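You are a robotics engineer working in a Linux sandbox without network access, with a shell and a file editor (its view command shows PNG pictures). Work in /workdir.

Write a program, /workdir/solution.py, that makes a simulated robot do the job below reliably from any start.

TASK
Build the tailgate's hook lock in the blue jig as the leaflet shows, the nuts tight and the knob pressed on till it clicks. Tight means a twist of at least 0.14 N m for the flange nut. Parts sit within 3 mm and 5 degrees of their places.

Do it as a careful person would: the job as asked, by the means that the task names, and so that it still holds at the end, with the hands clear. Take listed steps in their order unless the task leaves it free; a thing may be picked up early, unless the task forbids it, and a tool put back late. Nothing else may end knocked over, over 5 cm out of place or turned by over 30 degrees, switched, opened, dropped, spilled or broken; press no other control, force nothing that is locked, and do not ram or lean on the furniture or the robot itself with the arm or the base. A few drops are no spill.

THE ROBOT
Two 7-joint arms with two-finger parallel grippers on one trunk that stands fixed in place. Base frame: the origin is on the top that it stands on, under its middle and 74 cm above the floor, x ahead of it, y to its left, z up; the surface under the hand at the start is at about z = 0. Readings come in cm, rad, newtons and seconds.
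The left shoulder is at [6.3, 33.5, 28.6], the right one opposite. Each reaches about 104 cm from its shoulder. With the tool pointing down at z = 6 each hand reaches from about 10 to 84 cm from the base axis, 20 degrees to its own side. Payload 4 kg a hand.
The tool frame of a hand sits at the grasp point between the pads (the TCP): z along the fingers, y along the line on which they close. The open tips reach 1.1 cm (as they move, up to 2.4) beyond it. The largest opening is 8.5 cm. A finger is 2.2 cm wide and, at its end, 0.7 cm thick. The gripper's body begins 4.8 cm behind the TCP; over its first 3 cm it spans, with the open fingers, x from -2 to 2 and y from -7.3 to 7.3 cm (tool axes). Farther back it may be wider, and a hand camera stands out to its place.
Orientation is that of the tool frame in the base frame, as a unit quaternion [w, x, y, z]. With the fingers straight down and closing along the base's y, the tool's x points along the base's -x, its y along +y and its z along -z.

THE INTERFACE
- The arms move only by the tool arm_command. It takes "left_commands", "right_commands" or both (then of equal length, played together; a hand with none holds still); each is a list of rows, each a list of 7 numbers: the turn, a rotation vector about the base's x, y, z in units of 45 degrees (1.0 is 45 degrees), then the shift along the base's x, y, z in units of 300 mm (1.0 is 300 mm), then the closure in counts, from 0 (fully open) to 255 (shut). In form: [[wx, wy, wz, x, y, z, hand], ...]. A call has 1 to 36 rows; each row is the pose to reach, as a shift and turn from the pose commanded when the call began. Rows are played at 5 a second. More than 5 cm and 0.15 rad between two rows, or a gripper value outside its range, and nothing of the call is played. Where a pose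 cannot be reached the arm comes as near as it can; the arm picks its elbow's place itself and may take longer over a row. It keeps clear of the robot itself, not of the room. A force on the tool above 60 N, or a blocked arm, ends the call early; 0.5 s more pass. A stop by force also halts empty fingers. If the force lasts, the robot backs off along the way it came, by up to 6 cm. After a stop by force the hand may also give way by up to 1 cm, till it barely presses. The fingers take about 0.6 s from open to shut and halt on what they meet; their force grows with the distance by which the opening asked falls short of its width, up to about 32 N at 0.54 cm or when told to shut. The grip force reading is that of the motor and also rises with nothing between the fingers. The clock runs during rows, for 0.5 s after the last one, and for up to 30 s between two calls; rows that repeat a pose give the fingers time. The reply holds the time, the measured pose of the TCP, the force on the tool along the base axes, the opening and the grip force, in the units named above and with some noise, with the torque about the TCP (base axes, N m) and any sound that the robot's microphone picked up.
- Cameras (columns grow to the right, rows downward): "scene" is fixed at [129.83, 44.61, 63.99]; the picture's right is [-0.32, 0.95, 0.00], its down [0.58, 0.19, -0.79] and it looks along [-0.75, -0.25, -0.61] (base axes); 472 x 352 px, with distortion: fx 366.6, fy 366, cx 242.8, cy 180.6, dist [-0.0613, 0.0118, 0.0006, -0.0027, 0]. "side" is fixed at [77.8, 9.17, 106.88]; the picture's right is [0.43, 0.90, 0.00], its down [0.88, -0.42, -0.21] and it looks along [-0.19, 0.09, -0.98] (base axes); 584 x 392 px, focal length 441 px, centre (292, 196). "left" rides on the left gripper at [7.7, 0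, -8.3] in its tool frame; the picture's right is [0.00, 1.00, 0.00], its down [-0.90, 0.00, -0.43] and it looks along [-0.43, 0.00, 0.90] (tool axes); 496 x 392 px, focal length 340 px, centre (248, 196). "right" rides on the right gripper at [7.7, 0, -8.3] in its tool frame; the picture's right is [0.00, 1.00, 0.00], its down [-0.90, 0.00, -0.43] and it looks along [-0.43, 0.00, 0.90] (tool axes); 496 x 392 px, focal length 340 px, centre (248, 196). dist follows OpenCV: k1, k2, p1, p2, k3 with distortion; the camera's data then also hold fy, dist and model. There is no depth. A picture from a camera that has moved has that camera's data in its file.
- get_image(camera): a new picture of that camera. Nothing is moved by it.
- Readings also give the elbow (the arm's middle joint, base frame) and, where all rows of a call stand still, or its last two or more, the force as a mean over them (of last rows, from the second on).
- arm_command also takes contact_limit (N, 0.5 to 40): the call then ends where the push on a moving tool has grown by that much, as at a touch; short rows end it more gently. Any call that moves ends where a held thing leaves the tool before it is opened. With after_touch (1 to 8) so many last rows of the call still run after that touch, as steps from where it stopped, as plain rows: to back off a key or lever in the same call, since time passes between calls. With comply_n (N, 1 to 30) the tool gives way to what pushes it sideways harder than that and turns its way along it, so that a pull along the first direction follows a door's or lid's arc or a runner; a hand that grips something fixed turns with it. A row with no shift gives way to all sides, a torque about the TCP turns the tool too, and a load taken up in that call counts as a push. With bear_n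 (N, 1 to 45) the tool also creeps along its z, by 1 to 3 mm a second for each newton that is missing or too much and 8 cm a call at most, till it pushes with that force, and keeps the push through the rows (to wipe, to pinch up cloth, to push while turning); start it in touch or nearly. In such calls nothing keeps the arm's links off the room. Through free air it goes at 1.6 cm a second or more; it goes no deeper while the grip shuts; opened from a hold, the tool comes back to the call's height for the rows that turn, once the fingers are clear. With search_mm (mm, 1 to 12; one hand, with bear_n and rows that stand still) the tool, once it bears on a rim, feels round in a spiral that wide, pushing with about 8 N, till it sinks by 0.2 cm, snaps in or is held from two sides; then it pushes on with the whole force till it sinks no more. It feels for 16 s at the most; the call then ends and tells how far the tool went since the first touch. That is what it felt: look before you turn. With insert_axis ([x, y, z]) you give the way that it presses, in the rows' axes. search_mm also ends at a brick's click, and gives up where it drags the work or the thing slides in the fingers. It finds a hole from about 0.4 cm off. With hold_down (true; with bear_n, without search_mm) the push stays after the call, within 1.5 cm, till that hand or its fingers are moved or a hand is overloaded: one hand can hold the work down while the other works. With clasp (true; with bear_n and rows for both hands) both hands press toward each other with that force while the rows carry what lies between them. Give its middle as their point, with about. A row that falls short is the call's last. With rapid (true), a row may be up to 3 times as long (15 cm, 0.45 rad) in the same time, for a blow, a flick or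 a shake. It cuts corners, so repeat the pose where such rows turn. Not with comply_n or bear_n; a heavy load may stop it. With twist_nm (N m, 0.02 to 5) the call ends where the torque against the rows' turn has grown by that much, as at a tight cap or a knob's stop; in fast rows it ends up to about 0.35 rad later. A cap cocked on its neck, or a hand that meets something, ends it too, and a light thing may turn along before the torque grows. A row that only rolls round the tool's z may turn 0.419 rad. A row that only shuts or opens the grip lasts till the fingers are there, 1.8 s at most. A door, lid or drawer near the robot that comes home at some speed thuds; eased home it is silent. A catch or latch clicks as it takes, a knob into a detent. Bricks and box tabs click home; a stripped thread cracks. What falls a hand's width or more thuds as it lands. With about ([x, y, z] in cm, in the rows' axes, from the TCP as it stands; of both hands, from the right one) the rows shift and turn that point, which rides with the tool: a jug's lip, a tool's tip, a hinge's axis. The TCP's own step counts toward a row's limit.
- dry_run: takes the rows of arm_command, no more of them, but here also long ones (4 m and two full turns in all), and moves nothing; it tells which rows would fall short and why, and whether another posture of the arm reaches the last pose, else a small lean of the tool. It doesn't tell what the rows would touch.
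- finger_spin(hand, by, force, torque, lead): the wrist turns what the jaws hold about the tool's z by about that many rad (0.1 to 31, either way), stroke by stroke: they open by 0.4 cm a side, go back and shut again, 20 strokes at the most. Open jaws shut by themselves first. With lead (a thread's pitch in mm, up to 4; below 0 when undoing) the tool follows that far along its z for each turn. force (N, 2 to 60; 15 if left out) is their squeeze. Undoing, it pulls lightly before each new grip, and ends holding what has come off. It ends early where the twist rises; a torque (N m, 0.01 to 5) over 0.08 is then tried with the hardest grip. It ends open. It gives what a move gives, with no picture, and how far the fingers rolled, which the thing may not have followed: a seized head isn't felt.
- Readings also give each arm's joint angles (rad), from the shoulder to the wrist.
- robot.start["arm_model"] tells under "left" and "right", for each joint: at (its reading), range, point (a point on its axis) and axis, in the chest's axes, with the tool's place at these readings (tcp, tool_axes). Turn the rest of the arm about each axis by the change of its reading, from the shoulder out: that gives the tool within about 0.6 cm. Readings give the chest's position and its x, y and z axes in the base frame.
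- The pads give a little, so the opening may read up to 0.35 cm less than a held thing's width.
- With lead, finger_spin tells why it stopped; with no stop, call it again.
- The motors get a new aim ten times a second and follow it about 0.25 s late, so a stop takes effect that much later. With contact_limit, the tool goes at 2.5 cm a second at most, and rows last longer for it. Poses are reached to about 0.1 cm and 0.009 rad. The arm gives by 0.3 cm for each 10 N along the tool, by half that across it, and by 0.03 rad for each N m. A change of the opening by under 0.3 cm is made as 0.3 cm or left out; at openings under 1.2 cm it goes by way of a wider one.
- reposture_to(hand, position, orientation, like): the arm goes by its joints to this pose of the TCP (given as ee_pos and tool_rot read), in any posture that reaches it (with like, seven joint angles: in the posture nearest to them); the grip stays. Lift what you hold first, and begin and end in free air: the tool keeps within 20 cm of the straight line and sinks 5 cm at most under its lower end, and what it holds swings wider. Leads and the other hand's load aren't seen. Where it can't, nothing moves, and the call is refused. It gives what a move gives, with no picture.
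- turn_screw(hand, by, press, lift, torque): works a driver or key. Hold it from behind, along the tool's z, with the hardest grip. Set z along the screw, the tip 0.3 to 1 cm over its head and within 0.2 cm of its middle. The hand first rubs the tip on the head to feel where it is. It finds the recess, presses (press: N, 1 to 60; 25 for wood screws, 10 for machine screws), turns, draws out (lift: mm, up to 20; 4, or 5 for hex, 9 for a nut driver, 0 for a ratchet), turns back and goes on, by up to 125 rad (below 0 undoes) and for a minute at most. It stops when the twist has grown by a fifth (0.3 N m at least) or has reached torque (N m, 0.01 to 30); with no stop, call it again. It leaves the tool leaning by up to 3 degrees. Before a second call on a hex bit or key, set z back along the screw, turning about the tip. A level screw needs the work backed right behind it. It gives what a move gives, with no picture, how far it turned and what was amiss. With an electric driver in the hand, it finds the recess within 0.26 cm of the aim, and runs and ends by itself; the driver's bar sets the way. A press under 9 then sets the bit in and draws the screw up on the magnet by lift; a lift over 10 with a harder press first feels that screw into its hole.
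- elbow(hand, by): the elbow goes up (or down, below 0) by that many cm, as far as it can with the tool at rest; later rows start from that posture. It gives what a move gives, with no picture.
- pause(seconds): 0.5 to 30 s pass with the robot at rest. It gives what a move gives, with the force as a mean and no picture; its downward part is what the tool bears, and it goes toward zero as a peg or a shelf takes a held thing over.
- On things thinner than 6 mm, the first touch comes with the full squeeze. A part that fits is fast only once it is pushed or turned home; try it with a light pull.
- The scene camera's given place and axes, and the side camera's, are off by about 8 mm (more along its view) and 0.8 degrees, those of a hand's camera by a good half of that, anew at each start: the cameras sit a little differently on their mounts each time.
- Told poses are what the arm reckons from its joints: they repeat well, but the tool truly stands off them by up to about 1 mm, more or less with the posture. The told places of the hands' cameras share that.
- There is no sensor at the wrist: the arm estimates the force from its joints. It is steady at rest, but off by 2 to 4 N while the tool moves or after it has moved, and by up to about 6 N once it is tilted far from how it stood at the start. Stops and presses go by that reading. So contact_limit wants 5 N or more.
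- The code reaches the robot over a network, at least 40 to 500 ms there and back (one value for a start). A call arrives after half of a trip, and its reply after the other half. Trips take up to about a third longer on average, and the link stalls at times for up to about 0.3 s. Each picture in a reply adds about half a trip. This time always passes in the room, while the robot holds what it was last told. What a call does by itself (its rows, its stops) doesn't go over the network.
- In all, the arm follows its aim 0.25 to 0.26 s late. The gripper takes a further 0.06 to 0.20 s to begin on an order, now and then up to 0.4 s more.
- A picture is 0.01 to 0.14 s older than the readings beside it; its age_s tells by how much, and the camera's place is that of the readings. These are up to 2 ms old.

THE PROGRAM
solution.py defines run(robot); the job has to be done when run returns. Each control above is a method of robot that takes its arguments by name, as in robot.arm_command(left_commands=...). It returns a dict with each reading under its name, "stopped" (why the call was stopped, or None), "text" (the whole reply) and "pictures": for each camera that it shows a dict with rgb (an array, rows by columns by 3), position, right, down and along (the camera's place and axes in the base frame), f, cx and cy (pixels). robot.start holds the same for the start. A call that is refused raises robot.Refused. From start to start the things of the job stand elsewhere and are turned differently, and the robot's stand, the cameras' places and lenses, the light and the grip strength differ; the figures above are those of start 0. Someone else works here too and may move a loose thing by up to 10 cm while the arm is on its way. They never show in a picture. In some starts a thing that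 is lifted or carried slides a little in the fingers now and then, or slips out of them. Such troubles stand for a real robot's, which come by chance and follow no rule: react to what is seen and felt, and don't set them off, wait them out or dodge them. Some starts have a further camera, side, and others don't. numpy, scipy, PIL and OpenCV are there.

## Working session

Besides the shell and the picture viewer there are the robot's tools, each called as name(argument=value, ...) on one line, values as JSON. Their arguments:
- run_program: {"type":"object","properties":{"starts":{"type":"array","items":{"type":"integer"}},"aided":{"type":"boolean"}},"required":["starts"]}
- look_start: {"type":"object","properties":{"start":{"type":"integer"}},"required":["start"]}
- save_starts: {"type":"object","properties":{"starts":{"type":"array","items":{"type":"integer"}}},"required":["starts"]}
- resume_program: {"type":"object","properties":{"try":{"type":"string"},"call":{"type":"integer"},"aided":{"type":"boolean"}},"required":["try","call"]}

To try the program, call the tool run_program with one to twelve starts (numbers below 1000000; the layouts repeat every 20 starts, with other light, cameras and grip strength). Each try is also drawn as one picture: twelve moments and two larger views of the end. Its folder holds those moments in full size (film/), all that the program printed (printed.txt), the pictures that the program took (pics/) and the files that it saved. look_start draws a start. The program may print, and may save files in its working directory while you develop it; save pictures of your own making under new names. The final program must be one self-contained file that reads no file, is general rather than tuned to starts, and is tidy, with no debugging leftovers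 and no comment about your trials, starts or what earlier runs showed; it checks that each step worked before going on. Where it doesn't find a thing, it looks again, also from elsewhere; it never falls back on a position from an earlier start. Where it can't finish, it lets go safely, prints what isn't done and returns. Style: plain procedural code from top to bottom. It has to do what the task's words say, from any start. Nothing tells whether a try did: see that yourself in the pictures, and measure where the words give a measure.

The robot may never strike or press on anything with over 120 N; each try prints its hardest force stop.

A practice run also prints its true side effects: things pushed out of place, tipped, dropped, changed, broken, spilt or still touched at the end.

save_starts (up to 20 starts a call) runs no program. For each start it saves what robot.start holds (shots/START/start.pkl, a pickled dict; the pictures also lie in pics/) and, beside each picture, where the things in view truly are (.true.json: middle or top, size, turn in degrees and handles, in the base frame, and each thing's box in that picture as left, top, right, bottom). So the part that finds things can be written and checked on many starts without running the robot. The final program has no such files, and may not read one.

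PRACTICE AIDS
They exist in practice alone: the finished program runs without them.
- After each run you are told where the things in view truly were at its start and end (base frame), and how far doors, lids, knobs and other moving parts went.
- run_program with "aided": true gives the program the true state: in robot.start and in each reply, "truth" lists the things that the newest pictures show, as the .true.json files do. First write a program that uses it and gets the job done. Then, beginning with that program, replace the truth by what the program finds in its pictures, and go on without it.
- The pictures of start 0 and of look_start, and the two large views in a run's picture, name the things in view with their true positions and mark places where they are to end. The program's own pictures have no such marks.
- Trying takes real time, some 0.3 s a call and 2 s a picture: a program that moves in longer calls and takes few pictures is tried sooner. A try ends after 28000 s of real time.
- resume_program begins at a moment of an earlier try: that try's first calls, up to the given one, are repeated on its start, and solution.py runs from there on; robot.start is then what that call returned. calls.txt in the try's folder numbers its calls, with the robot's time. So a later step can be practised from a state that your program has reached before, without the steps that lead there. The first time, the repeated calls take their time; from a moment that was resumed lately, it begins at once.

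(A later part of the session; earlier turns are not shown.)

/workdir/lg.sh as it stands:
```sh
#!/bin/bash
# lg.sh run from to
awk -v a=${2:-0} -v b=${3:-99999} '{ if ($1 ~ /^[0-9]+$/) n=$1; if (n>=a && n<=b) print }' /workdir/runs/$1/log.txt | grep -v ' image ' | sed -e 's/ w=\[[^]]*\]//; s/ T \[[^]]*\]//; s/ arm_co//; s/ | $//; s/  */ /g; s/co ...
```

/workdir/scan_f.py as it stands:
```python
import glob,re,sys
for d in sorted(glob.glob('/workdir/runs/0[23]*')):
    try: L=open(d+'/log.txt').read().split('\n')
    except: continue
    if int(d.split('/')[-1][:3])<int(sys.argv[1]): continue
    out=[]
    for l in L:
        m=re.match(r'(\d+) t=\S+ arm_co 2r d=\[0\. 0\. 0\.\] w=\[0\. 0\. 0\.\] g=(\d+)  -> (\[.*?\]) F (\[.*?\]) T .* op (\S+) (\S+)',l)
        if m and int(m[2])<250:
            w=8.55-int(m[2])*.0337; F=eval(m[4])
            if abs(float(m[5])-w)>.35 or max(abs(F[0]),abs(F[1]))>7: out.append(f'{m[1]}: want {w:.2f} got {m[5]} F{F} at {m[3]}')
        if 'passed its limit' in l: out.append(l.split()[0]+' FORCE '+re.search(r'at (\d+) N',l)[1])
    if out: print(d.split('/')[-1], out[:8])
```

run_program(starts=[92,116,100,101,102,103,104,105,106,107,108,109])

```text
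start 92: the program ran to its end; ended at 1507 s after 555 calls; force stops 0; side effects: none; picture: runs/036_start92/film.png
truly, at the start (base frame, cm): back plate middle [14.2, 0.6, 2.8], turned -62.0 degrees; lock hook middle [22.8, -28.0, 0.5], turned 33.0 degrees; lock lever middle [31.6, -7.0, 1.4], turned 60.0 degrees; link bar middle [37.8, -31.1, 0.4], turned 81.0 degrees; pivot bush middle [53.5, -26.1, 1.7], turned -173.0 degrees; thrust washer middle [49.0, -31.5, 1.4], turned 0.0 degrees; spacer collar middle [98.9, -7.8, 0.9], turned -48.0 degrees; link pin middle [72.5, -33.0, 3.9], turned 0.0 degrees; pivot bush middle [76.8, -28.0, 1.7], turned -122.0 degrees; thrust washer middle [54.8, -31.0, 1.4], turned 1.0 degrees; spacer collar middle [79.8, -23.5, 0.9], turned 58.0 degrees; link pin middle [78.0, -33.0, 3.9], turned 0.0 degrees; rubber buffer middle [60.9, -1.3, 1.7], turned 156.0 degrees; cover plate middle [85.5, -8.3, 1.2], turned -118.0 degrees; safety pin middle [65.2, -30.2, 0.8], turned -153.0 degrees; flange nut middle [70.8, -10.3, 0.7], turned 91.0 degrees
truly, at the end (base frame, cm): back plate middle [50.8, -15.8, 3.8], turned 0.0 degrees; lock hook middle [42.1, -16.4, 2.2], turned 0.0 degrees; lock lever middle [57.8, -17.1, 3.1], turned 0.0 degrees; pivot bush middle [45.9, -15.7, 3.0], turned -103.0 degrees; thrust washer middle [54.3, -15.7, 1.5], turned 18.0 degrees; spacer collar middle [54.3, -15.7, 3.6], turned 37.0 degrees; link pin middle [53.4, -18.9, 3.1], turned -44.0 degrees; pivot bush middle [54.3, -15.7, 3.0], turned -151.0 degrees; thrust washer middle [45.9, -15.7, 1.5], turned -117.0 degrees; spacer collar middle [45.8, -15.7, 3.6], turned 136.0 degrees; link pin middle [46.6, -18.9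, 3.1], turned 7.0 degrees; rubber buffer middle [50.0, -13.1, 3.0], turned -92.0 degrees; cover plate middle [51.3, -16.1, 5.8], turned 0.0 degrees; safety pin middle [57.4, -15.7, 4.0], turned 77.0 degrees; flange nut middle [54.2, -15.7, 5.6], turned 134.0 degrees; flange nut middle [50.0, -13.1, 5.6], turned 72.0 degrees
The lock is built.
19 1506.5 122

start 116: the program ran to its end; ended at 1744 s after 645 calls; force stops 0; side effects: none; picture: runs/036_start116/film.png
truly, at the start (base frame, cm): back plate middle [23.9, -7.4, 2.8], turned 9.0 degrees; lock hook middle [27.0, -27.7, 0.5], turned -74.0 degrees; lock lever middle [5.9, -20.9, 1.4], turned 169.0 degrees; link bar middle [59.2, -33.6, 0.4], turned 111.0 degrees; pivot bush middle [43.7, -33.4, 1.7], turned 125.0 degrees; thrust washer middle [49.0, -31.5, 1.4], turned 0.0 degrees; spacer collar middle [76.2, -20.4, 0.9], turned 59.0 degrees; link pin middle [72.5, -33.0, 3.9], turned 0.0 degrees; pivot bush middle [65.2, -23.7, 1.7], turned 41.0 degrees; thrust washer middle [55.0, -31.5, 1.4], turned 0.0 degrees; spacer collar middle [72.2, -28.4, 0.9], turned 169.0 degrees; link pin middle [78.0, -33.0, 3.9], turned 0.0 degrees; rubber buffer middle [85.5, -23.1, 1.7], turned -76.0 degrees; cover plate middle [80.5, -1.1, 1.2], turned 173.0 degrees; safety pin middle [88.0, -17.7, 0.8], turned 134.0 degrees; flange nut middle [66.1, -34.9, 0.7], turned 28.0 degrees
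truly, at the end (base frame, cm): back plate middle [50.8, -15.9, 3.8], turned 0.0 degrees; lock hook middle [42.0, -16.4, 2.2], turned 0.0 degrees; lock lever middle [57.7, -17.1, 3.1], turned 0.0 degrees; link bar middle [50.1, -18.9, 3.1], turned -1.0 degrees; pivot bush middle [45.8, -15.8, 2.9], turned -13.0 degrees; thrust washer middle [54.2, -15.8, 1.5], turned -121.0 degrees; spacer collar middle [54.2, -15.8, 3.6], turned 58.0 degrees; link pin middle [46.7, -18.9, 3.1], turned 168.0 degrees; thrust washer middle [45.8, -15.8, 1.5], turned 178.0 degrees; spacer collar middle [45.8, -15.7, 3.6], turned -1.0 degrees; link pin middle [53.5, -19.0, 3.1], turned -164.0 degrees; rubber buffer middle [50.0, -13.2, 3.0], turned 152.0 degrees; cover plate middle [51.3, -16.3, 5.8], turned 0.0 degrees; safety pin middle [57.3, -15.8, 4.0], turned -116.0 degrees; flange nut middle [45.8, -15.8, 5.6], turned 72.0 degrees; flange nut middle [54.2, -15.8, 5.6], turned -167.0 degrees
The lock is built.
19 1743.5 333

start 100: the program ran to its end; ended at 1494 s after 564 calls; force stops 0; side effects: none; picture: runs/036_start100/film.png
truly, at the start (base frame, cm): back plate middle [82.4, -2.2, 2.8], turned 140.0 degrees; lock hook middle [88.6, 16.7, 0.5], turned -33.0 degrees; lock lever middle [84.0, 30.6, 1.4], turned 149.0 degrees; link bar middle [70.0, 22.5, 0.4], turned 111.0 degrees; pivot bush middle [36.1, 32.9, 1.7], turned 175.0 degrees; thrust washer middle [51.0, 31.5, 1.4], turned 180.0 degrees; spacer collar middle [39.8, 36.2, 0.9], turned -83.0 degrees; link pin middle [27.5, 33.0, 3.9], turned 180.0 degrees; pivot bush middle [41.4, 24.6, 1.7], turned 140.0 degrees; thrust washer middle [45.0, 31.5, 1.4], turned 180.0 degrees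; spacer collar middle [8.2, 11.0, 0.9], turned 162.0 degrees; link pin middle [22.0, 33.0, 3.9], turned -180.0 degrees; rubber buffer middle [55.3, 4.6, 1.7], turned -59.0 degrees; cover plate middle [23.6, 16.3, 1.2], turned -176.0 degrees; safety pin middle [12.4, 20.2, 0.8], turned 0.0 degrees; flange nut middle [56.5, 26.0, 0.7], turned -85.0 degrees
truly, at the end (base frame, cm): back plate middle [49.3, 15.9, 3.8], turned -180.0 degrees; lock hook middle [58.0, 16.5, 2.2], turned -180.0 degrees; lock lever middle [42.3, 17.1, 3.1], turned -180.0 degrees; link bar middle [50.0, 19.0, 3.1], turned 180.0 degrees; pivot bush middle [45.8, 15.8, 3.0], turned 57.0 degrees; thrust washer middle [54.2, 15.7, 1.5], turned 149.0 degrees; spacer collar middle [54.3, 15.8, 3.6], turned 78.0 degrees; link pin middle [53.4, 18.9, 3.1], turned 117.0 degrees; pivot bush middle [54.3, 15.8, 2.9], turned -61.0 degrees; thrust washer middle [45.8, 15.7, 1.5], turned 14.0 degrees; spacer collar middle [45.8, 15.8, 3.6], turned 134.0 degrees; link pin middle [46.7, 19.0, 3.1], turned 34.0 degrees; rubber buffer middle [50.1, 13.2, 3.0], turned -58.0 degrees; cover plate middle [48.8, 16.2, 5.8], turned 180.0 degrees; safety pin middle [42.8, 15.8, 4.0], turned -105.0 degrees; flange nut middle [50.1, 13.2, 5.6], turned 132.0 degrees
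The lock is built.
19 1493.5 97

start 101: the program ran to its end; ended at 2349 s after 894 calls; force stops 0; side effects: none; picture: runs/036_start101/film.png
truly, at the start (base frame, cm): back plate middle [19.9, -9.0, 2.8], turned 29.0 degrees; lock hook middle [32.2, -31.9, 0.5], turned 155.0 degrees; lock lever middle [18.0, -25.6, 1.4], turned -81.0 degrees; link bar middle [63.6, -38.4, 0.4], turned -8.0 degrees; pivot bush middle [62.3, -3.7, 1.7], turned 140.0 degrees; thrust washer middle [49.0, -31.5, 1.4], turned 0.0 degrees; spacer collar middle [60.4, -29.1, 0.9], turned -56.0 degrees; link pin middle [72.5, -33.0, 3.9], turned 0.0 degrees; pivot bush middle [61.4, -33.5, 1.7], turned 107.0 degrees; thrust washer middle [54.5, -31.1, 1.4], turned -2.0 degrees; spacer collar middle [100.1, -24.7, 0.9], turned -17.0 degrees; link pin middle [78.0, -33.0, 3.9], turned 0.0 degrees; rubber buffer middle [32.7, -19.9, 1.7], turned -72.0 degrees; cover plate middle [77.5, -11.9, 1.2], turned -166.0 degrees; safety pin middle [92.5, -26.3, 0.8], turned 89.0 degrees; flange nut middle [65.7, -27.1, 0.7], turned 72.0 degrees
truly, at the end (base frame, cm): back plate middle [50.8, -15.9, 3.8], turned 0.0 degrees; lock hook middle [42.0, -16.4, 2.2], turned 0.0 degrees; lock lever middle [57.8, -17.0, 3.1], turned 0.0 degrees; link bar middle [50.0, -18.9, 3.1], turned 1.0 degrees; pivot bush middle [54.2, -15.7, 3.0], turned 177.0 degrees; thrust washer middle [54.2, -15.8, 1.5], turned 27.0 degrees; spacer collar middle [45.7, -15.7, 3.6], turned 155.0 degrees; link pin middle [53.4, -18.9, 3.1], turned -57.0 degrees; thrust washer middle [45.7, -15.7, 1.5], turned 165.0 degrees; spacer collar middle [54.2, -15.7, 3.6], turned 87.0 degrees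; link pin middle [46.6, -18.9, 3.1], turned -48.0 degrees; rubber buffer middle [50.0, -13.1, 3.0], turned -134.0 degrees; cover plate middle [51.2, -16.2, 5.8], turned -1.0 degrees; safety pin middle [57.3, -15.7, 4.0], turned -131.0 degrees; flange nut middle [45.8, -15.7, 5.6], turned 72.0 degrees; flange nut middle [54.2, -15.7, 5.6], turned 72.0 degrees
The lock is built.
19 2349.3 411

start 102: the program ran to its end; ended at 1772 s after 721 calls; force stops 0; side effects: none; picture: runs/036_start102/film.png
truly, at the start (base frame, cm): back plate middle [85.1, 2.5, 2.8], turned -151.0 degrees; lock hook middle [82.9, 18.8, 0.5], turned 174.0 degrees; lock lever middle [92.1, 32.6, 1.4], turned -56.0 degrees; link bar middle [60.6, 30.5, 0.4], turned 91.0 degrees; pivot bush middle [11.9, 3.8, 1.7], turned -165.0 degrees; thrust washer middle [50.8, 31.0, 1.4], turned 179.0 degrees; spacer collar middle [4.9, 7.0, 0.9], turned -35.0 degrees; pivot bush middle [33.9, 11.7, 1.7], turned 45.0 degrees; thrust washer middle [44.8, 31.1, 1.4], turned -180.0 degrees; spacer collar middle [24.0, 0.0, 0.9], turned -143.0 degrees; cover plate middle [22.2, 8.2, 1.2], turned 178.0 degrees; safety pin middle [27.1, 18.5, 0.8], turned -120.0 degrees; flange nut middle [34.5, 1.4, 0.7], turned 105.0 degrees; flange nut middle [33.9, 26.2, 0.7], turned 171.0 degrees; flange nut middle [47.2, 3.8, 0.7], turned -83.0 degrees; lever knob middle [12.4, 18.2, 1.8], turned -172.0 degrees
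truly, at the end (base frame, cm): back plate middle [49.2, 15.9, 3.8], turned 179.0 degrees; lock hook middle [58.0, 16.5, 2.2], turned -180.0 degrees; lock lever middle [42.3, 17.0, 3.1], turned -179.0 degrees; link bar middle [50.0, 19.0, 3.1], turned 1.0 degrees; pivot bush middle [54.2, 15.7, 2.9], turned -79.0 degrees; thrust washer middle [54.2, 15.7, 1.5], turned 95.0 degrees; spacer collar middle [45.8, 15.8, 3.6], turned -6.0 degrees; pivot bush middle [45.8, 15.7, 3.0], turned -5.0 degrees; thrust washer middle [45.9, 15.7, 1.5], turned -125.0 degrees; spacer collar middle [54.2, 15.7, 3.6], turned -54.0 degrees; rubber buffer middle [50.0, 13.1, 3.0], turned 110.0 degrees; cover plate middle [48.8, 16.2, 5.8], turned 179.0 degrees; safety pin middle [42.8, 15.7, 4.0], turned -165.0 degrees; flange nut middle [54.2, 15.7, 5.6], turned 12.0 degrees; flange nut middle [45.8, 15.7, 5.6], turned 73.0 degrees; flange nut middle [50.0, 13.1, 5.6], turned -47.0 degrees
The lock is built.
19 1771.8 170

start 103: the program ran to its end; ended at 1528 s after 576 calls; force stops 0; side effects: none; picture: runs/036_start103/film.png
truly, at the start (base frame, cm): back plate middle [15.6, -19.7, 2.8], turned -177.0 degrees; lock hook middle [38.2, -31.3, 0.5], turned -178.0 degrees; lock lever middle [24.8, -33.7, 1.4], turned 7.0 degrees; link bar middle [46.4, -0.3, 0.4], turned -118.0 degrees; pivot bush middle [44.1, -8.1, 1.7], turned 83.0 degrees; thrust washer middle [49.5, -32.1, 1.4], turned 0.0 degrees; spacer collar middle [100.2, -28.1, 0.9], turned -137.0 degrees; link pin middle [72.5, -33.0, 3.9], turned 0.0 degrees; pivot bush middle [64.8, -3.2, 1.7], turned 151.0 degrees; thrust washer middle [55.1, -31.2, 1.4], turned 5.0 degrees;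 spacer collar middle [65.9, -36.3, 0.9], turned -46.0 degrees; link pin middle [78.0, -33.0, 3.9], turned 0.0 degrees; rubber buffer middle [47.9, -7.8, 1.7], turned -53.0 degrees; cover plate middle [80.6, -9.5, 1.2], turned 95.0 degrees; safety pin middle [87.4, -28.5, 0.8], turned 67.0 degrees; flange nut middle [71.2, -19.0, 0.7], turned -146.0 degrees
truly, at the end (base frame, cm): back plate middle [50.8, -15.8, 3.8], turned 0.0 degrees; lock hook middle [42.0, -16.4, 2.2], turned 0.0 degrees; lock lever middle [57.8, -17.1, 3.1], turned 0.0 degrees; link bar middle [50.0, -18.9, 3.1], turned 180.0 degrees; pivot bush middle [45.8, -15.6, 3.0], turned -65.0 degrees; thrust washer middle [54.2, -15.7, 1.5], turned -164.0 degrees; spacer collar middle [54.2, -15.7, 3.6], turned -52.0 degrees; link pin middle [46.6, -18.9, 3.1], turned -169.0 degrees; pivot bush middle [54.2, -15.7, 3.0], turned 151.0 degrees; thrust washer middle [45.8, -15.6, 1.5], turned 168.0 degrees; spacer collar middle [45.7, -15.6, 3.6], turned 163.0 degrees; link pin middle [53.4, -18.9, 3.1], turned -76.0 degrees; rubber buffer middle [50.0, -13.1, 3.0], turned 163.0 degrees; cover plate middle [51.3, -16.1, 5.8], turned 0.0 degrees; safety pin middle [57.3, -15.7, 4.0], turned 100.0 degrees; flange nut middle [54.2, -15.7, 5.6], turned -107.0 degrees
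The lock is built.
19 1528.4 115

start 104: the program ran to its end; ended at 1788 s after 644 calls; force stops 0; side effects: none; picture: runs/036_start104/film.png
truly, at the start (base frame, cm): back plate middle [95.5, 7.2, 2.8], turned 179.0 degrees; lock hook middle [82.8, 19.1, 0.5], turned -11.0 degrees; lock lever middle [83.7, 31.8, 1.4], turned -102.0 degrees; link bar middle [68.5, 0.3, 0.4], turned 12.0 degrees; pivot bush middle [47.3, 26.4, 1.7], turned 135.0 degrees; thrust washer middle [56.2, 31.2, 1.4], turned -177.0 degrees; spacer collar middle [15.0, 34.8, 0.9], turned 32.0 degrees; link pin middle [32.5, 33.0, 3.9], turned 180.0 degrees; pivot bush middle [22.1, 22.0, 1.7], turned 168.0 degrees; thrust washer middle [50.0, 31.5, 1.4], turned 180.0 degrees; spacer collar middle [43.2, 31.7, 0.9], turned -41.0 degrees; link pin middle [27.0, 33.0, 3.9], turned -180.0 degrees; rubber buffer middle [53.1, -0.4, 1.7], turned -53.0 degrees; cover plate middle [22.9, 8.2, 1.2], turned 46.0 degrees; safety pin middle [35.7, 21.2, 0.8], turned -163.0 degrees; flange nut middle [8.6, 12.4, 0.7], turned -146.0 degrees
truly, at the end (base frame, cm): back plate middle [54.3, 15.9, 3.8], turned 180.0 degrees; lock hook middle [63.0, 16.4, 2.2], turned 179.0 degrees; lock lever middle [47.3, 17.0, 3.1], turned -179.0 degrees; link bar middle [55.1, 19.0, 3.1], turned 180.0 degrees; pivot bush middle [59.3, 15.8, 2.9], turned -57.0 degrees; thrust washer middle [59.3, 15.8, 1.5], turned -14.0 degrees; spacer collar middle [50.9, 15.8, 3.6], turned -100.0 degrees; link pin middle [51.7, 19.0, 3.1], turned -8.0 degrees; pivot bush middle [50.8, 15.8, 3.0], turned -71.0 degrees; thrust washer middle [50.8, 15.8, 1.5], turned 1.0 degrees; spacer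 collar middle [59.2, 15.8, 3.6], turned 138.0 degrees; link pin middle [58.5, 19.0, 3.1], turned 118.0 degrees; rubber buffer middle [55.0, 13.2, 3.0], turned 73.0 degrees; cover plate middle [53.8, 16.2, 5.8], turned 180.0 degrees; safety pin middle [47.8, 15.7, 4.0], turned 116.0 degrees; flange nut middle [59.3, 15.8, 5.6], turned 13.0 degrees
The lock is built.
19 1787.5 107

start 105: the program ran to its end; ended at 1477 s after 573 calls; force stops 0; side effects: none; picture: runs/036_start105/film.png
truly, at the start (base frame, cm): back plate middle [81.6, 1.7, 2.8], turned -159.0 degrees; lock hook middle [77.2, 22.8, 0.5], turned -112.0 degrees; lock lever middle [90.3, 29.5, 1.4], turned 68.0 degrees; link bar middle [59.1, 34.5, 0.4], turned -123.0 degrees; pivot bush middle [22.0, 9.5, 1.7], turned -169.0 degrees; thrust washer middle [51.0, 31.5, 1.4], turned 180.0 degrees; spacer collar middle [40.6, 27.3, 0.9], turned 178.0 degrees; link pin middle [27.5, 33.0, 3.9], turned 180.0 degrees; pivot bush middle [33.2, 27.5, 1.7], turned 134.0 degrees; thrust washer middle [45.2, 31.4, 1.4], turned 172.0 degrees; spacer collar middle [36.6, 31.9, 0.9], turned -14.0 degrees; link pin middle [22.0, 33.0, 3.9], turned -180.0 degrees; rubber buffer middle [46.4, 37.3, 1.7], turned -114.0 degrees; cover plate middle [16.1, -4.4, 1.2], turned -160.0 degrees; safety pin middle [15.0, 12.9, 0.8], turned 139.0 degrees; flange nut middle [19.2, 27.3, 0.7], turned -141.0 degrees
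truly, at the end (base frame, cm): back plate middle [49.2, 15.8, 3.8], turned 180.0 degrees; lock hook middle [57.9, 16.4, 2.2], turned -180.0 degrees; lock lever middle [42.4, 17.1, 3.1], turned 179.0 degrees; link bar middle [50.0, 18.9, 3.1], turned -180.0 degrees; pivot bush middle [54.2, 15.6, 3.0], turned -162.0 degrees; thrust washer middle [54.2, 15.7, 1.5], turned 105.0 degrees; spacer collar middle [54.2, 15.6, 3.6], turned 149.0 degrees; link pin middle [46.7, 18.9, 3.1], turned 51.0 degrees; pivot bush middle [45.8, 15.7, 3.0], turned -10.0 degrees; thrust washer middle [45.9, 15.7, 1.5], turned -9.0 degrees; spacer collar middle [45.8, 15.8, 3.6], turned -57.0 degrees; link pin middle [53.4, 18.9, 3.1], turned 150.0 degrees; rubber buffer middle [50.0, 13.1, 3.0], turned 60.0 degrees; cover plate middle [48.7, 16.1, 5.8], turned 180.0 degrees; safety pin middle [42.7, 15.7, 4.0], turned 117.0 degrees; flange nut middle [45.8, 15.7, 5.6], turned 74.0 degrees
The lock is built.
19 1476.7 98

start 106: the program ran to its end; ended at 1561 s after 526 calls; force stops 0; side effects: none; picture: runs/036_start106/film.png
truly, at the start (base frame, cm): back plate middle [91.1, -1.7, 2.8], turned 71.0 degrees; lock hook middle [81.0, 28.3, 0.5], turned 168.0 degrees; lock lever middle [75.5, 13.5, 1.4], turned -21.0 degrees; link bar middle [60.7, 28.5, 0.4], turned 63.0 degrees; pivot bush middle [36.0, 23.5, 1.7], turned 37.0 degrees; thrust washer middle [51.1, 31.0, 1.4], turned 174.0 degrees; spacer collar middle [18.2, 25.3, 0.9], turned 16.0 degrees; link pin middle [27.5, 33.0, 3.9], turned 180.0 degrees; pivot bush middle [28.1, 17.3, 1.7], turned -103.0 degrees; thrust washer middle [45.4, 31.3, 1.4], turned -180.0 degrees; spacer collar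 middle [6.8, 20.5, 0.9], turned -25.0 degrees; link pin middle [22.0, 33.0, 3.9], turned -180.0 degrees; rubber buffer middle [69.7, 35.3, 1.7], turned -134.0 degrees; cover plate middle [20.2, -5.7, 1.2], turned 72.0 degrees; safety pin middle [33.7, 13.3, 1.3], turned -79.0 degrees; flange nut middle [50.8, 26.3, 0.7], turned -29.0 degrees
truly, at the end (base frame, cm): back plate middle [49.2, 15.8, 3.8], turned 180.0 degrees; lock hook middle [57.9, 16.4, 2.2], turned 180.0 degrees; lock lever middle [42.3, 17.0, 3.1], turned -180.0 degrees; link bar middle [50.0, 19.0, 3.1], turned 0.0 degrees; pivot bush middle [54.2, 15.7, 2.9], turned -22.0 degrees; thrust washer middle [54.2, 15.7, 1.5], turned 156.0 degrees; spacer collar middle [54.2, 15.7, 3.6], turned 128.0 degrees; link pin middle [46.6, 18.9, 3.1], turned 54.0 degrees; pivot bush middle [45.8, 15.7, 3.0], turned -127.0 degrees; thrust washer middle [45.8, 15.7, 1.5], turned 12.0 degrees; spacer collar middle [45.8, 15.7, 3.6], turned 173.0 degrees; link pin middle [53.4, 18.9, 3.1], turned 148.0 degrees; rubber buffer middle [50.0, 13.1, 3.0], turned 54.0 degrees; cover plate middle [48.7, 16.1, 5.8], turned 180.0 degrees; safety pin middle [42.7, 15.7, 4.0], turned -1.0 degrees; flange nut middle [54.2, 15.7, 5.6], turned -168.0 degrees
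The lock is built.
19 1560.5 90

start 107: the program ran to its end; ended at 1577 s after 591 calls; force stops 0; side effects: none; picture: runs/036_start107/film.png
truly, at the start (base frame, cm): back plate middle [90.3, 2.8, 2.8], turned -160.0 degrees; lock hook middle [76.4, 18.7, 0.5], turned 155.0 degrees; lock lever middle [77.7, 31.8, 1.4], turned 25.0 degrees; link bar middle [37.3, 30.2, 0.4], turned -85.0 degrees; pivot bush middle [29.8, 38.1, 1.7], turned -168.0 degrees; thrust washer middle [51.4, 32.1, 1.4], turned 179.0 degrees; spacer collar middle [27.7, 28.7, 0.9], turned -99.0 degrees; link pin middle [27.5, 33.0, 3.9], turned 180.0 degrees; pivot bush middle [15.3, 24.9, 1.7], turned -45.0 degrees; thrust washer middle [45.0, 31.5, 1.4], turned 180.0 degrees; spacer collar middle [47.4, 25.2, 0.9], turned -105.0 degrees; link pin middle [22.0, 33.0, 3.9], turned -180.0 degrees; rubber buffer middle [53.0, 5.1, 1.7], turned -72.0 degrees; cover plate middle [22.6, 9.3, 1.2], turned 180.0 degrees; safety pin middle [26.9, 21.9, 0.8], turned 154.0 degrees; flange nut middle [18.9, -3.0, 0.7], turned 174.0 degrees
truly, at the end (base frame, cm): back plate middle [49.2, 15.9, 3.8], turned 180.0 degrees; lock hook middle [58.0, 16.5, 2.2], turned -180.0 degrees; lock lever middle [42.3, 17.1, 3.1], turned 180.0 degrees; link bar middle [50.0, 18.9, 3.1], turned 0.0 degrees; pivot bush middle [54.3, 15.7, 2.9], turned -95.0 degrees; thrust washer middle [54.2, 15.8, 1.5], turned -74.0 degrees; spacer collar middle [54.2, 15.8, 3.6], turned 80.0 degrees; link pin middle [53.4, 18.9, 3.1], turned 123.0 degrees; pivot bush middle [45.8, 15.7, 3.0], turned -139.0 degrees; thrust washer middle [45.8, 15.8, 1.5], turned -59.0 degrees; spacer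 collar middle [45.8, 15.8, 3.6], turned -132.0 degrees; link pin middle [46.6, 18.9, 3.1], turned 35.0 degrees; rubber buffer middle [50.1, 13.1, 3.0], turned -49.0 degrees; cover plate middle [48.8, 16.2, 5.8], turned 179.0 degrees; safety pin middle [42.7, 15.8, 4.0], turned 124.0 degrees; flange nut middle [54.2, 15.7, 5.6], turned -108.0 degrees
The lock is built.
19 1576.9 121

start 108: the program ran to its end; ended at 1758 s after 591 calls; force stops 0; side effects: none; picture: runs/036_start108/film.png
truly, at the start (base frame, cm): back plate middle [81.0, 0.5, 2.8], turned -74.0 degrees; lock hook middle [78.1, 19.4, 0.5], turned 141.0 degrees; lock lever middle [93.3, 25.5, 1.4], turned 158.0 degrees; link bar middle [62.2, 33.8, 0.4], turned 161.0 degrees; pivot bush middle [13.5, 5.3, 1.7], turned -13.0 degrees; thrust washer middle [51.0, 31.5, 1.4], turned 180.0 degrees; spacer collar middle [37.0, 35.9, 0.9], turned 124.0 degrees; link pin middle [27.5, 33.0, 3.9], turned 180.0 degrees; pivot bush middle [29.2, 28.2, 1.7], turned -173.0 degrees; thrust washer middle [44.5, 32.0, 1.4], turned -176.0 degrees; spacer collar middle [18.8, 23.5, 0.9], turned 154.0 degrees; link pin middle [22.0, 33.0, 3.9], turned -180.0 degrees; rubber buffer middle [11.9, 19.3, 1.7], turned -118.0 degrees; cover plate middle [24.3, 12.5, 1.2], turned -173.0 degrees; safety pin middle [20.1, -7.1, 0.8], turned 36.0 degrees; flange nut middle [6.7, 12.7, 0.7], turned -100.0 degrees
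truly, at the end (base frame, cm): back plate middle [49.1, 15.8, 3.8], turned 180.0 degrees; lock hook middle [57.9, 16.4, 2.2], turned 180.0 degrees; lock lever middle [42.1, 17.0, 3.1], turned 180.0 degrees; link bar middle [49.9, 18.9, 3.1], turned -179.0 degrees; pivot bush middle [54.1, 15.6, 3.0], turned 152.0 degrees; thrust washer middle [54.2, 15.7, 1.5], turned 62.0 degrees; spacer collar middle [54.1, 15.7, 3.6], turned -82.0 degrees; link pin middle [53.3, 18.9, 3.1], turned 121.0 degrees; pivot bush middle [45.7, 15.7, 3.0], turned -166.0 degrees; thrust washer middle [45.7, 15.7, 1.5], turned -121.0 degrees; spacer collar middle [45.7, 15.7, 3.6], turned -82.0 degrees; link pin middle [46.5, 18.8, 3.1], turned 28.0 degrees; rubber buffer middle [50.0, 13.0, 3.0], turned -145.0 degrees; cover plate middle [48.6, 16.1, 5.8], turned 180.0 degrees; safety pin middle [42.6, 15.6, 4.0], turned 103.0 degrees; flange nut middle [49.9, 13.1, 5.6], turned -46.0 degrees
The lock is built.
19 1757.9 126

start 109: the program ran to its end; ended at 1654 s after 649 calls; force stops 0; side effects: none; picture: runs/036_start109/film.png
truly, at the start (base frame, cm): back plate middle [88.7, 13.8, 2.8], turned -130.0 degrees; lock hook middle [74.9, 31.6, 0.5], turned 81.0 degrees; lock lever middle [94.3, 31.4, 1.4], turned -176.0 degrees; link bar middle [63.0, 34.6, 0.4], turned 148.0 degrees; pivot bush middle [32.4, 30.3, 1.7], turned 156.0 degrees; thrust washer middle [51.0, 31.5, 1.4], turned 180.0 degrees; spacer collar middle [39.9, 3.8, 0.9], turned 137.0 degrees; link pin middle [27.5, 33.0, 3.9], turned 180.0 degrees; pivot bush middle [51.7, 26.1, 1.7], turned -60.0 degrees; thrust washer middle [45.0, 31.5, 1.4], turned 180.0 degrees; spacer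 collar middle [12.3, 23.0, 0.9], turned -51.0 degrees; link pin middle [22.0, 33.0, 3.9], turned -180.0 degrees; rubber buffer middle [20.0, 22.7, 1.7], turned 100.0 degrees; cover plate middle [17.4, -2.3, 1.2], turned -65.0 degrees; safety pin middle [27.3, 25.1, 0.8], turned -83.0 degrees; flange nut middle [0.3, 23.1, 0.7], turned 58.0 degrees
truly, at the end (base frame, cm): back plate middle [49.2, 15.9, 3.8], turned 180.0 degrees; lock hook middle [57.9, 16.4, 2.2], turned 179.0 degrees; lock lever middle [42.3, 17.1, 3.1], turned 179.0 degrees; link bar middle [50.0, 18.8, 3.1], turned -179.0 degrees; pivot bush middle [45.8, 15.7, 3.0], turned -134.0 degrees; thrust washer middle [54.2, 15.7, 1.5], turned 1.0 degrees; spacer collar middle [54.2, 15.7, 3.6], turned -162.0 degrees; link pin middle [53.4, 18.9, 3.1], turned 115.0 degrees; pivot bush middle [54.2, 15.7, 3.0], turned 47.0 degrees; thrust washer middle [45.8, 15.8, 1.5], turned 67.0 degrees; spacer collar middle [45.8, 15.7, 3.6], turned 83.0 degrees; link pin middle [46.7, 18.8, 3.1], turned 34.0 degrees; rubber buffer middle [50.0, 13.2, 3.0], turned 45.0 degrees; cover plate middle [48.7, 16.2, 5.8], turned 179.0 degrees; safety pin middle [42.7, 15.8, 4.0], turned 132.0 degrees; flange nut middle [50.0, 13.1, 5.6], turned -49.0 degrees
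The lock is built.
19 1653.6 139
```

```bash
cd /workdir; python build.py; cp solution.py final_037.py; rm -rf src_037; cp -r src src_037; python sm.py 036 60; python scan_f.py 36
```

```text
undefined set() long [] lines 1992
036_start100 | The lock is built. / 19 1493.5 97 | plans 22 stuck 1 refused 0 slides 1 | 405[14nut]still=0.00 462[16nut]review=0.01 499[17safety]!left the tool 499[17safety]SLIP[13, 23, 3]
036_start101 | The lock is built. / 19 2349.3 411 | plans 27 stuck 4 refused 1 slides 3 | 186[5washer]seat[0.066, 0.032, -0.264] 267[8link]!left the tool 267[8link]SLIP[64, -38, 3] 289[8link]!left the tool 289[8link]SLIP[56, -24, 7] 303[8link]review-collar=0.24 355[9link]!left the tool 355[9link]SLIP[64, -22, 8] 371[9link]closer(69,-22)->0.34 377[9link]closer(50,-13)->0.52 383[9link]closer(53,-15)->0.51 389[9link]closer(54,-19)->0.5 394[9link]review-collar=0.10 448[10link]closer(47,-19)->0.46 454[10link]closer(45,-11)->0.43 461[10link]closer(92,-26)->0.44 467[10link]closer(56,-11)->0.51 501[10link]closer(49,-13)->0.47 507[10link]closer(46,-19)->0.44 513[10link]closer(63,-16)->0.45 521[10link]closer(93,-27)->0.31 557[10link]closer(78,-20)->0.93 572[10link]!left the tool 572[10link]SLIP[44, -24, 22] 588[10link]closer(55,-25)->0.69 594[10link]closer(59,-31)->0.45 600[10link]closer(54,-19)->0.68 606[10link]closer(52,-20)->0.66 823[17safety]!left the tool 823[17safety]SLIP[74, -18, 5]
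036_start102 | The lock is built. / 19 1771.8 170 | plans 27 stuck 7 refused 2 slides 1 | 70[0back]seat[-0.051, 0.229, 0.427] 119[2bush]grip=0.00 182[4washer]settle=0.37 187[4washer]settle=0.47 200[4washer]closer(54,16)->0.77 236[5washer]!left the tool 236[5washer]SLIP[46, 18, 10] 251[5washer]closer(52,22)->0.8 309[6lever]!left the tool 309[6lever]SLIP[71, 27, 3] 349[7hook]still=0.00 355[7hook]review=0.01 634[17safety]!left the tool 634[17safety]SLIP[30, 17, 4] 707[18knob]seat[0.017, -0.051, -0.283]
036_start103 | The lock is built. / 19 1528.4 115 | plans 22 stuck 5 refused 1 slides 0 | 249[8link]still=0.00 254[8link]review=0.00 258[8link]review=0.01 262[8link]review-nut=0.50
036_start104 | The lock is built. / 19 1787.5 107 | plans 25 stuck 9 refused 1 slides 2 | 75[0back]seat[-0.047, 0.166, 0.396] 95[1buffer]still=0.00 99[1buffer]review=0.01 118[1buffer]seat[-0.013, 0.019, -1.109] 411[12collar]grip=0.29
036_start105 | The lock is built. / 19 1476.7 98 | plans 22 stuck 6 refused 0 slides 0 | 
036_start106 | The lock is built. / 19 1560.5 90 | plans 19 stuck 3 refused 0 slides 0 | 
036_start107 | The lock is built. / 19 1576.9 121 | plans 22 stuck 7 refused 1 slides 2 | missing ['bush'] 52[]closer(15,25)->0.97 75[0back]review-link=0.00 75[0back]review-link=0.01 266[7hook]seat[0.225, -0.065, 2.774] 370[11collar]seat[0.07, 0.323, 0.146]
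036_start108 | The lock is built. / 19 1757.9 126 | plans 23 stuck 7 refused 0 slides 0 | 315[10link]review-collar=0.04
036_start109 | The lock is built. / 19 1653.6 139 | plans 25 stuck 8 refused 0 slides 1 | 160[4washer]!left the tool 160[4washer]SLIP[51, 32, 4] 512[16nut]!left the tool 512[16nut]SLIP[47, 10, 10] 527[16nut]closer(47,9)->0.95 636[18knob]seat[-0.08, -0.025, -0.262]
036_start116 | The lock is built. / 19 1743.5 333 | plans 24 stuck 4 refused 1 slides 1 | 72[0back]settle=0.47 85[0back]closer(51,-16)->0.86
036_start92 | The lock is built. / 19 1506.5 122 | plans 21 stuck 7 refused 1 slides 2 | 91[1buffer]seat[-0.053, -0.093, 0.281] 359[12collar]still=0.00 542[18knob]settle=0.44
```

```bash
cd /workdir; ./lg.sh 036_start116 54 112 200
```

```text
54 t=102.9 9r d=[ 0.002 0.016 -3.49 ] g=201 {'cl': 9} -> [22.8, -4.76, 5.27] F [0.6, -0.4, 1.0] op 1.8 0.1 
55 t=104.2 2r d=[0. 0. 0.] g=254 -> [22.79, -4.74, 5.3] F [-0.6, 0.0, 1.1] op 0.96 25.9 
 # grip back plate 0.778 [-0.032 0.009 0.021 0.009 0.004 -0.001] 0.96
57 t=107.0 9r d=[0.004 0.007 4.013] g=254 {'cl': 14.3} -> [22.78, -4.75, 9.34] F [1.9, -1.6, -7.4] op 0.96 26.2 
 # grip back plate 0.722 [ 0.015 0.148 0.055 0.029 -0.016 0.01 ] 0.96
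59 t=128.3 repost -> [49.95, -13.23, 11.47] F [-1.5, -0.3, -4.4] op 0.96 25.8 
 # grip back plate 0.654 [-0.044 0.03 -0.684 0.005 0.004 0.002] 0.96
 # lock [ 0.012 0.015 0.013 0. -0. 0. ]
61 t=148.3 2r d=[-0.002 -0. -3.271] g=254 -> [49.9, -13.2, 8.19] F [-0.8, -1.0, -5.7] op 0.96 25.8 
 # grip back plate 0.674 [-0.006 -0.006 0.005 0.002 0.001 0.001] 0.96
 # lock [-0.01 0.001 0.011 -0. -0. 0. ]
63 t=162.9 1r d=[ 0.011 -0.027 0.013] g=254 -> [49.94, -13.23, 8.21] F [-0.7, -0.4, -6.2] op 0.96 25.8 
64 t=166.4 14r d=[ 0.001 -0.005 -1.35 ] g=254 {'cl': 6} -> [49.99, -13.23, 6.85] F [0.1, 1.2, -4.5] op 0.96 25.8 
 # grip back plate 0.723 [-0.006 -0.01 0.006 0.005 -0.002 0.001] 0.96
 # seat [ 0.055 0.056 -0.065 -0.001 -0.001 -0. ] [ 0.1 1.2 -4.5]
66 t=182.8 2r d=[0. 0. 0.] g=201 -> [49.99, -13.22, 6.88] F [0.0, 0.6, -0.3] op 1.84 0.0 
67 t=184.0 3r d=[0.022 0.016 3.232] g=201 -> [49.96, -13.25, 10.14] F [-0.2, 0.6, -2.6] op 1.84 0.0 
 # lock [ 0.001 -0.023 0.006 0. -0. -0.001]
 # settle back plate 0.513 [ 0.047 0.107 -0. 0. 0. 0.004]
69 t=186.0 5r d=[ 0.489 -2.868 5.879] g=201 -> [50.41, -16.08, 15.99] F [0.1, -0.1, -0.3] op 1.84 0.1 
71 t=188.3 7r d=[ 1.467 -2.314 -0.305] g=201 -> [51.99, -18.4, 15.67] F [-1.0, 0.4, -1.0] op 1.84 0.0 
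 # settle back plate 0.471 [ 0.044 0.101 -0. 0. -0. 0.001]
CHECKPOINT 72 step 0 back plate
73 t=190.3 2r d=[0. 0. 0.] g=1 -> [51.94, -18.41, 15.66] F [-1.4, 0.3, -1.3] op 8.52 0.0 
74 t=193.0 5r d=[1.024 1.071 4.018] g=1 -> [52.98, -17.33, 19.71] F [-0.6, -1.0, -3.3] op 8.52 0.0 
76 t=196.7 9r d=[ 0.248 2.617 -0.005] g=1 -> [53.21, -14.68, 19.7] F [0.9, -2.5, 0.1] op 8.52 0.0 
78 t=200.3 9r d=[-2.139 1.517 -0.002] g=1 -> [51.04, -13.23, 19.69] F [0.9, -4.2, 0.7] op 8.52 0.0 
80 t=231.7 3r d=[ 0.332 -1.352 0.816] g=1 -> [51.35, -14.51, 20.53] F [0.2, -0.6, -1.1] op 8.52 0.1 
82 t=234.4 9r d=[ 0.795 -1.156 -0.007] g=1 -> [52.21, -15.7, 20.5] F [-0.2, 1.0, 0.3] op 8.52 0.0 
84 t=236.3 5r d=[-1.664 -5.657 -0.468] g=1 -> [50.52, -21.36, 19.98] F [0.0, 1.0, -1.9] op 8.52 0.0 
 # closer back plate 0.829 [ 50.797 -15.8 4.022] [(np.float64(0.86), array([ 49.998, -15.489, 1.326]), array([ 0.002, -0.058, 0.998]))]
86 t=268.1 2r d=[0. 0. 0.] g=201 -> [50.53, -21.35, 19.99] F [0.0, 1.1, -1.8] op 1.76 0.1 
87 t=269.8 5r d=[ 0.414 4.089 -1.557] g=201 -> [50.95, -17.25, 18.44] F [-0.5, -2.9, 1.8] op 1.76 0.0 
89 t=271.3 3r d=[-1.842 6.738 0.401] g=201 -> [49.12, -10.5, 18.84] F [0.6, -1.9, -1.4] op 1.76 0.0 
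 # review back plate 0.966 [ 49.998 -15.491 1.342] True
 # plan back plate 1.906 True [ 49.996 -13.2 6.734] 0.777
91 t=273.7 3r d=[ 0.89 -2.685 -8.519] g=201 -> [49.99, -13.23, 10.39] F [1.3, 0.2, 0.4] op 1.76 0.1 
93 t=276.6 10r d=[ 0.002 0.009 -3.613] g=201 {'cl': 9} -> [49.99, -13.22, 6.69] F [-0.5, 0.5, 0.8] op 1.76 0.0 
94 t=277.8 2r d=[0. 0. 0.] g=254 -> [49.95, -13.21, 6.76] F [-0.8, 0.1, -0.4] op 0.96 25.3 
 # grip back plate 0.822 [ 0.005 -0.016 -0.046 -0.007 -0.007 -0.002] 0.96
96 t=280.6 9r d=[-0.031 -0.003 4.028] g=254 {'cl': 14.3} -> [49.99, -13.18, 10.79] F [1.1, 0.3, -6.5] op 0.96 25.8 
 # grip back plate 0.825 [-0.039 -0.023 -0.026 -0.008 0.006 0.007] 0.96
98 t=281.8 1r d=[-0.027 0.029 0.736] g=254 -> [49.93, -13.22, 11.54] F [0.1, 0.4, -6.1] op 0.96 26.3 
 # grip back plate 0.849 [-0.008 -0.005 0.003 -0. 0.001 0.002] 0.96
 # lock [-0.002 0.01 0.005 0. -0. -0.001]
100 t=283.4 2r d=[ 0.004 0.021 -4.01 ] g=254 -> [49.9, -13.13, 7.51] F [-0.2, -1.2, -4.5] op 0.96 25.5 
 # grip back plate 0.765 [-0.003 0.004 0.006 0.001 -0. 0.001] 0.96
 # lock [-0.001 0.012 0.009 0. -0. -0. ]
102 t=301.8 1r d=[0.009 0.002 0.004] g=254 -> [49.91, -13.13, 7.53] F [-0.3, -1.1, -4.6] op 0.96 25.6 
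103 t=304.4 12r d=[-0.044 -0.054 -1.356] g=254 {'cl': 6} -> [49.89, -13.24, 6.7] F [-0.5, -0.7, -3.6] op 0.96 26.0 stopped in row 10: TOUCH
 # stuck 0.513
104 t=321.6 2r d=[0. 0. 0.] g=254 {'bear_n': 9, 'search_mm': 2, 'insert_axis': [0, 0, -1]} -> [49.98, -13.02, 6.24] F [-2.5, -8.5, 5.0] op 0.96 25.4 | the right tool went since the first touch: [0.07,
 # grip back plate 0.809 [ 0.017 0.001 0.057 0.001 0. -0.007] 0.96
 # grip back plate 0.811 [-0. -0.001 0.003 -0. -0. -0. ] 0.96
 # grip back plate 0.799 [ 0.001 0.001 -0.001 0. 0. -0. ] 0.96
 # seat [ 0.028 0.108 0.099 -0.005 0.003 0.001] [-2.5 -8.5 5. ]
107 t=324.5 2r d=[0. 0. 0.] g=201 -> [49.99, -13.03, 6.24] F [1.7, -1.3, -0.2] op 1.84 0.1 
108 t=325.8 3r d=[ 0.007 -0.007 3.964] g=201 -> [50.16, -12.63, 10.02] F [1.9, -0.5, -0.8] op 1.84 0.1 
 # lock [ 0.005 0.008 0.016 -0. -0. 0.001]
 # settle back plate 0.812 [ 0.011 0.068 0.001 -0. -0. -0. ]
CHECKPOINT 109 step 1 buffer
110 t=327.7 2r d=[0. 0. 0.] g=165 -> [50.15, -12.61, 9.94] F [1.8, -0.5, -0.6] op 3.04 0.0 
111 t=328.7 1r d=[-0.007 0.014 1.865] g=165 -> [50.09, -12.54, 11.81] F [0.7, -1.2, 0.2] op 3.04 0.1 
112 t=331.7 repost -> [81.29, -21.6, 11.86] F [-2.0, 0.1, -0.1] op 3.04 0.1 
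```

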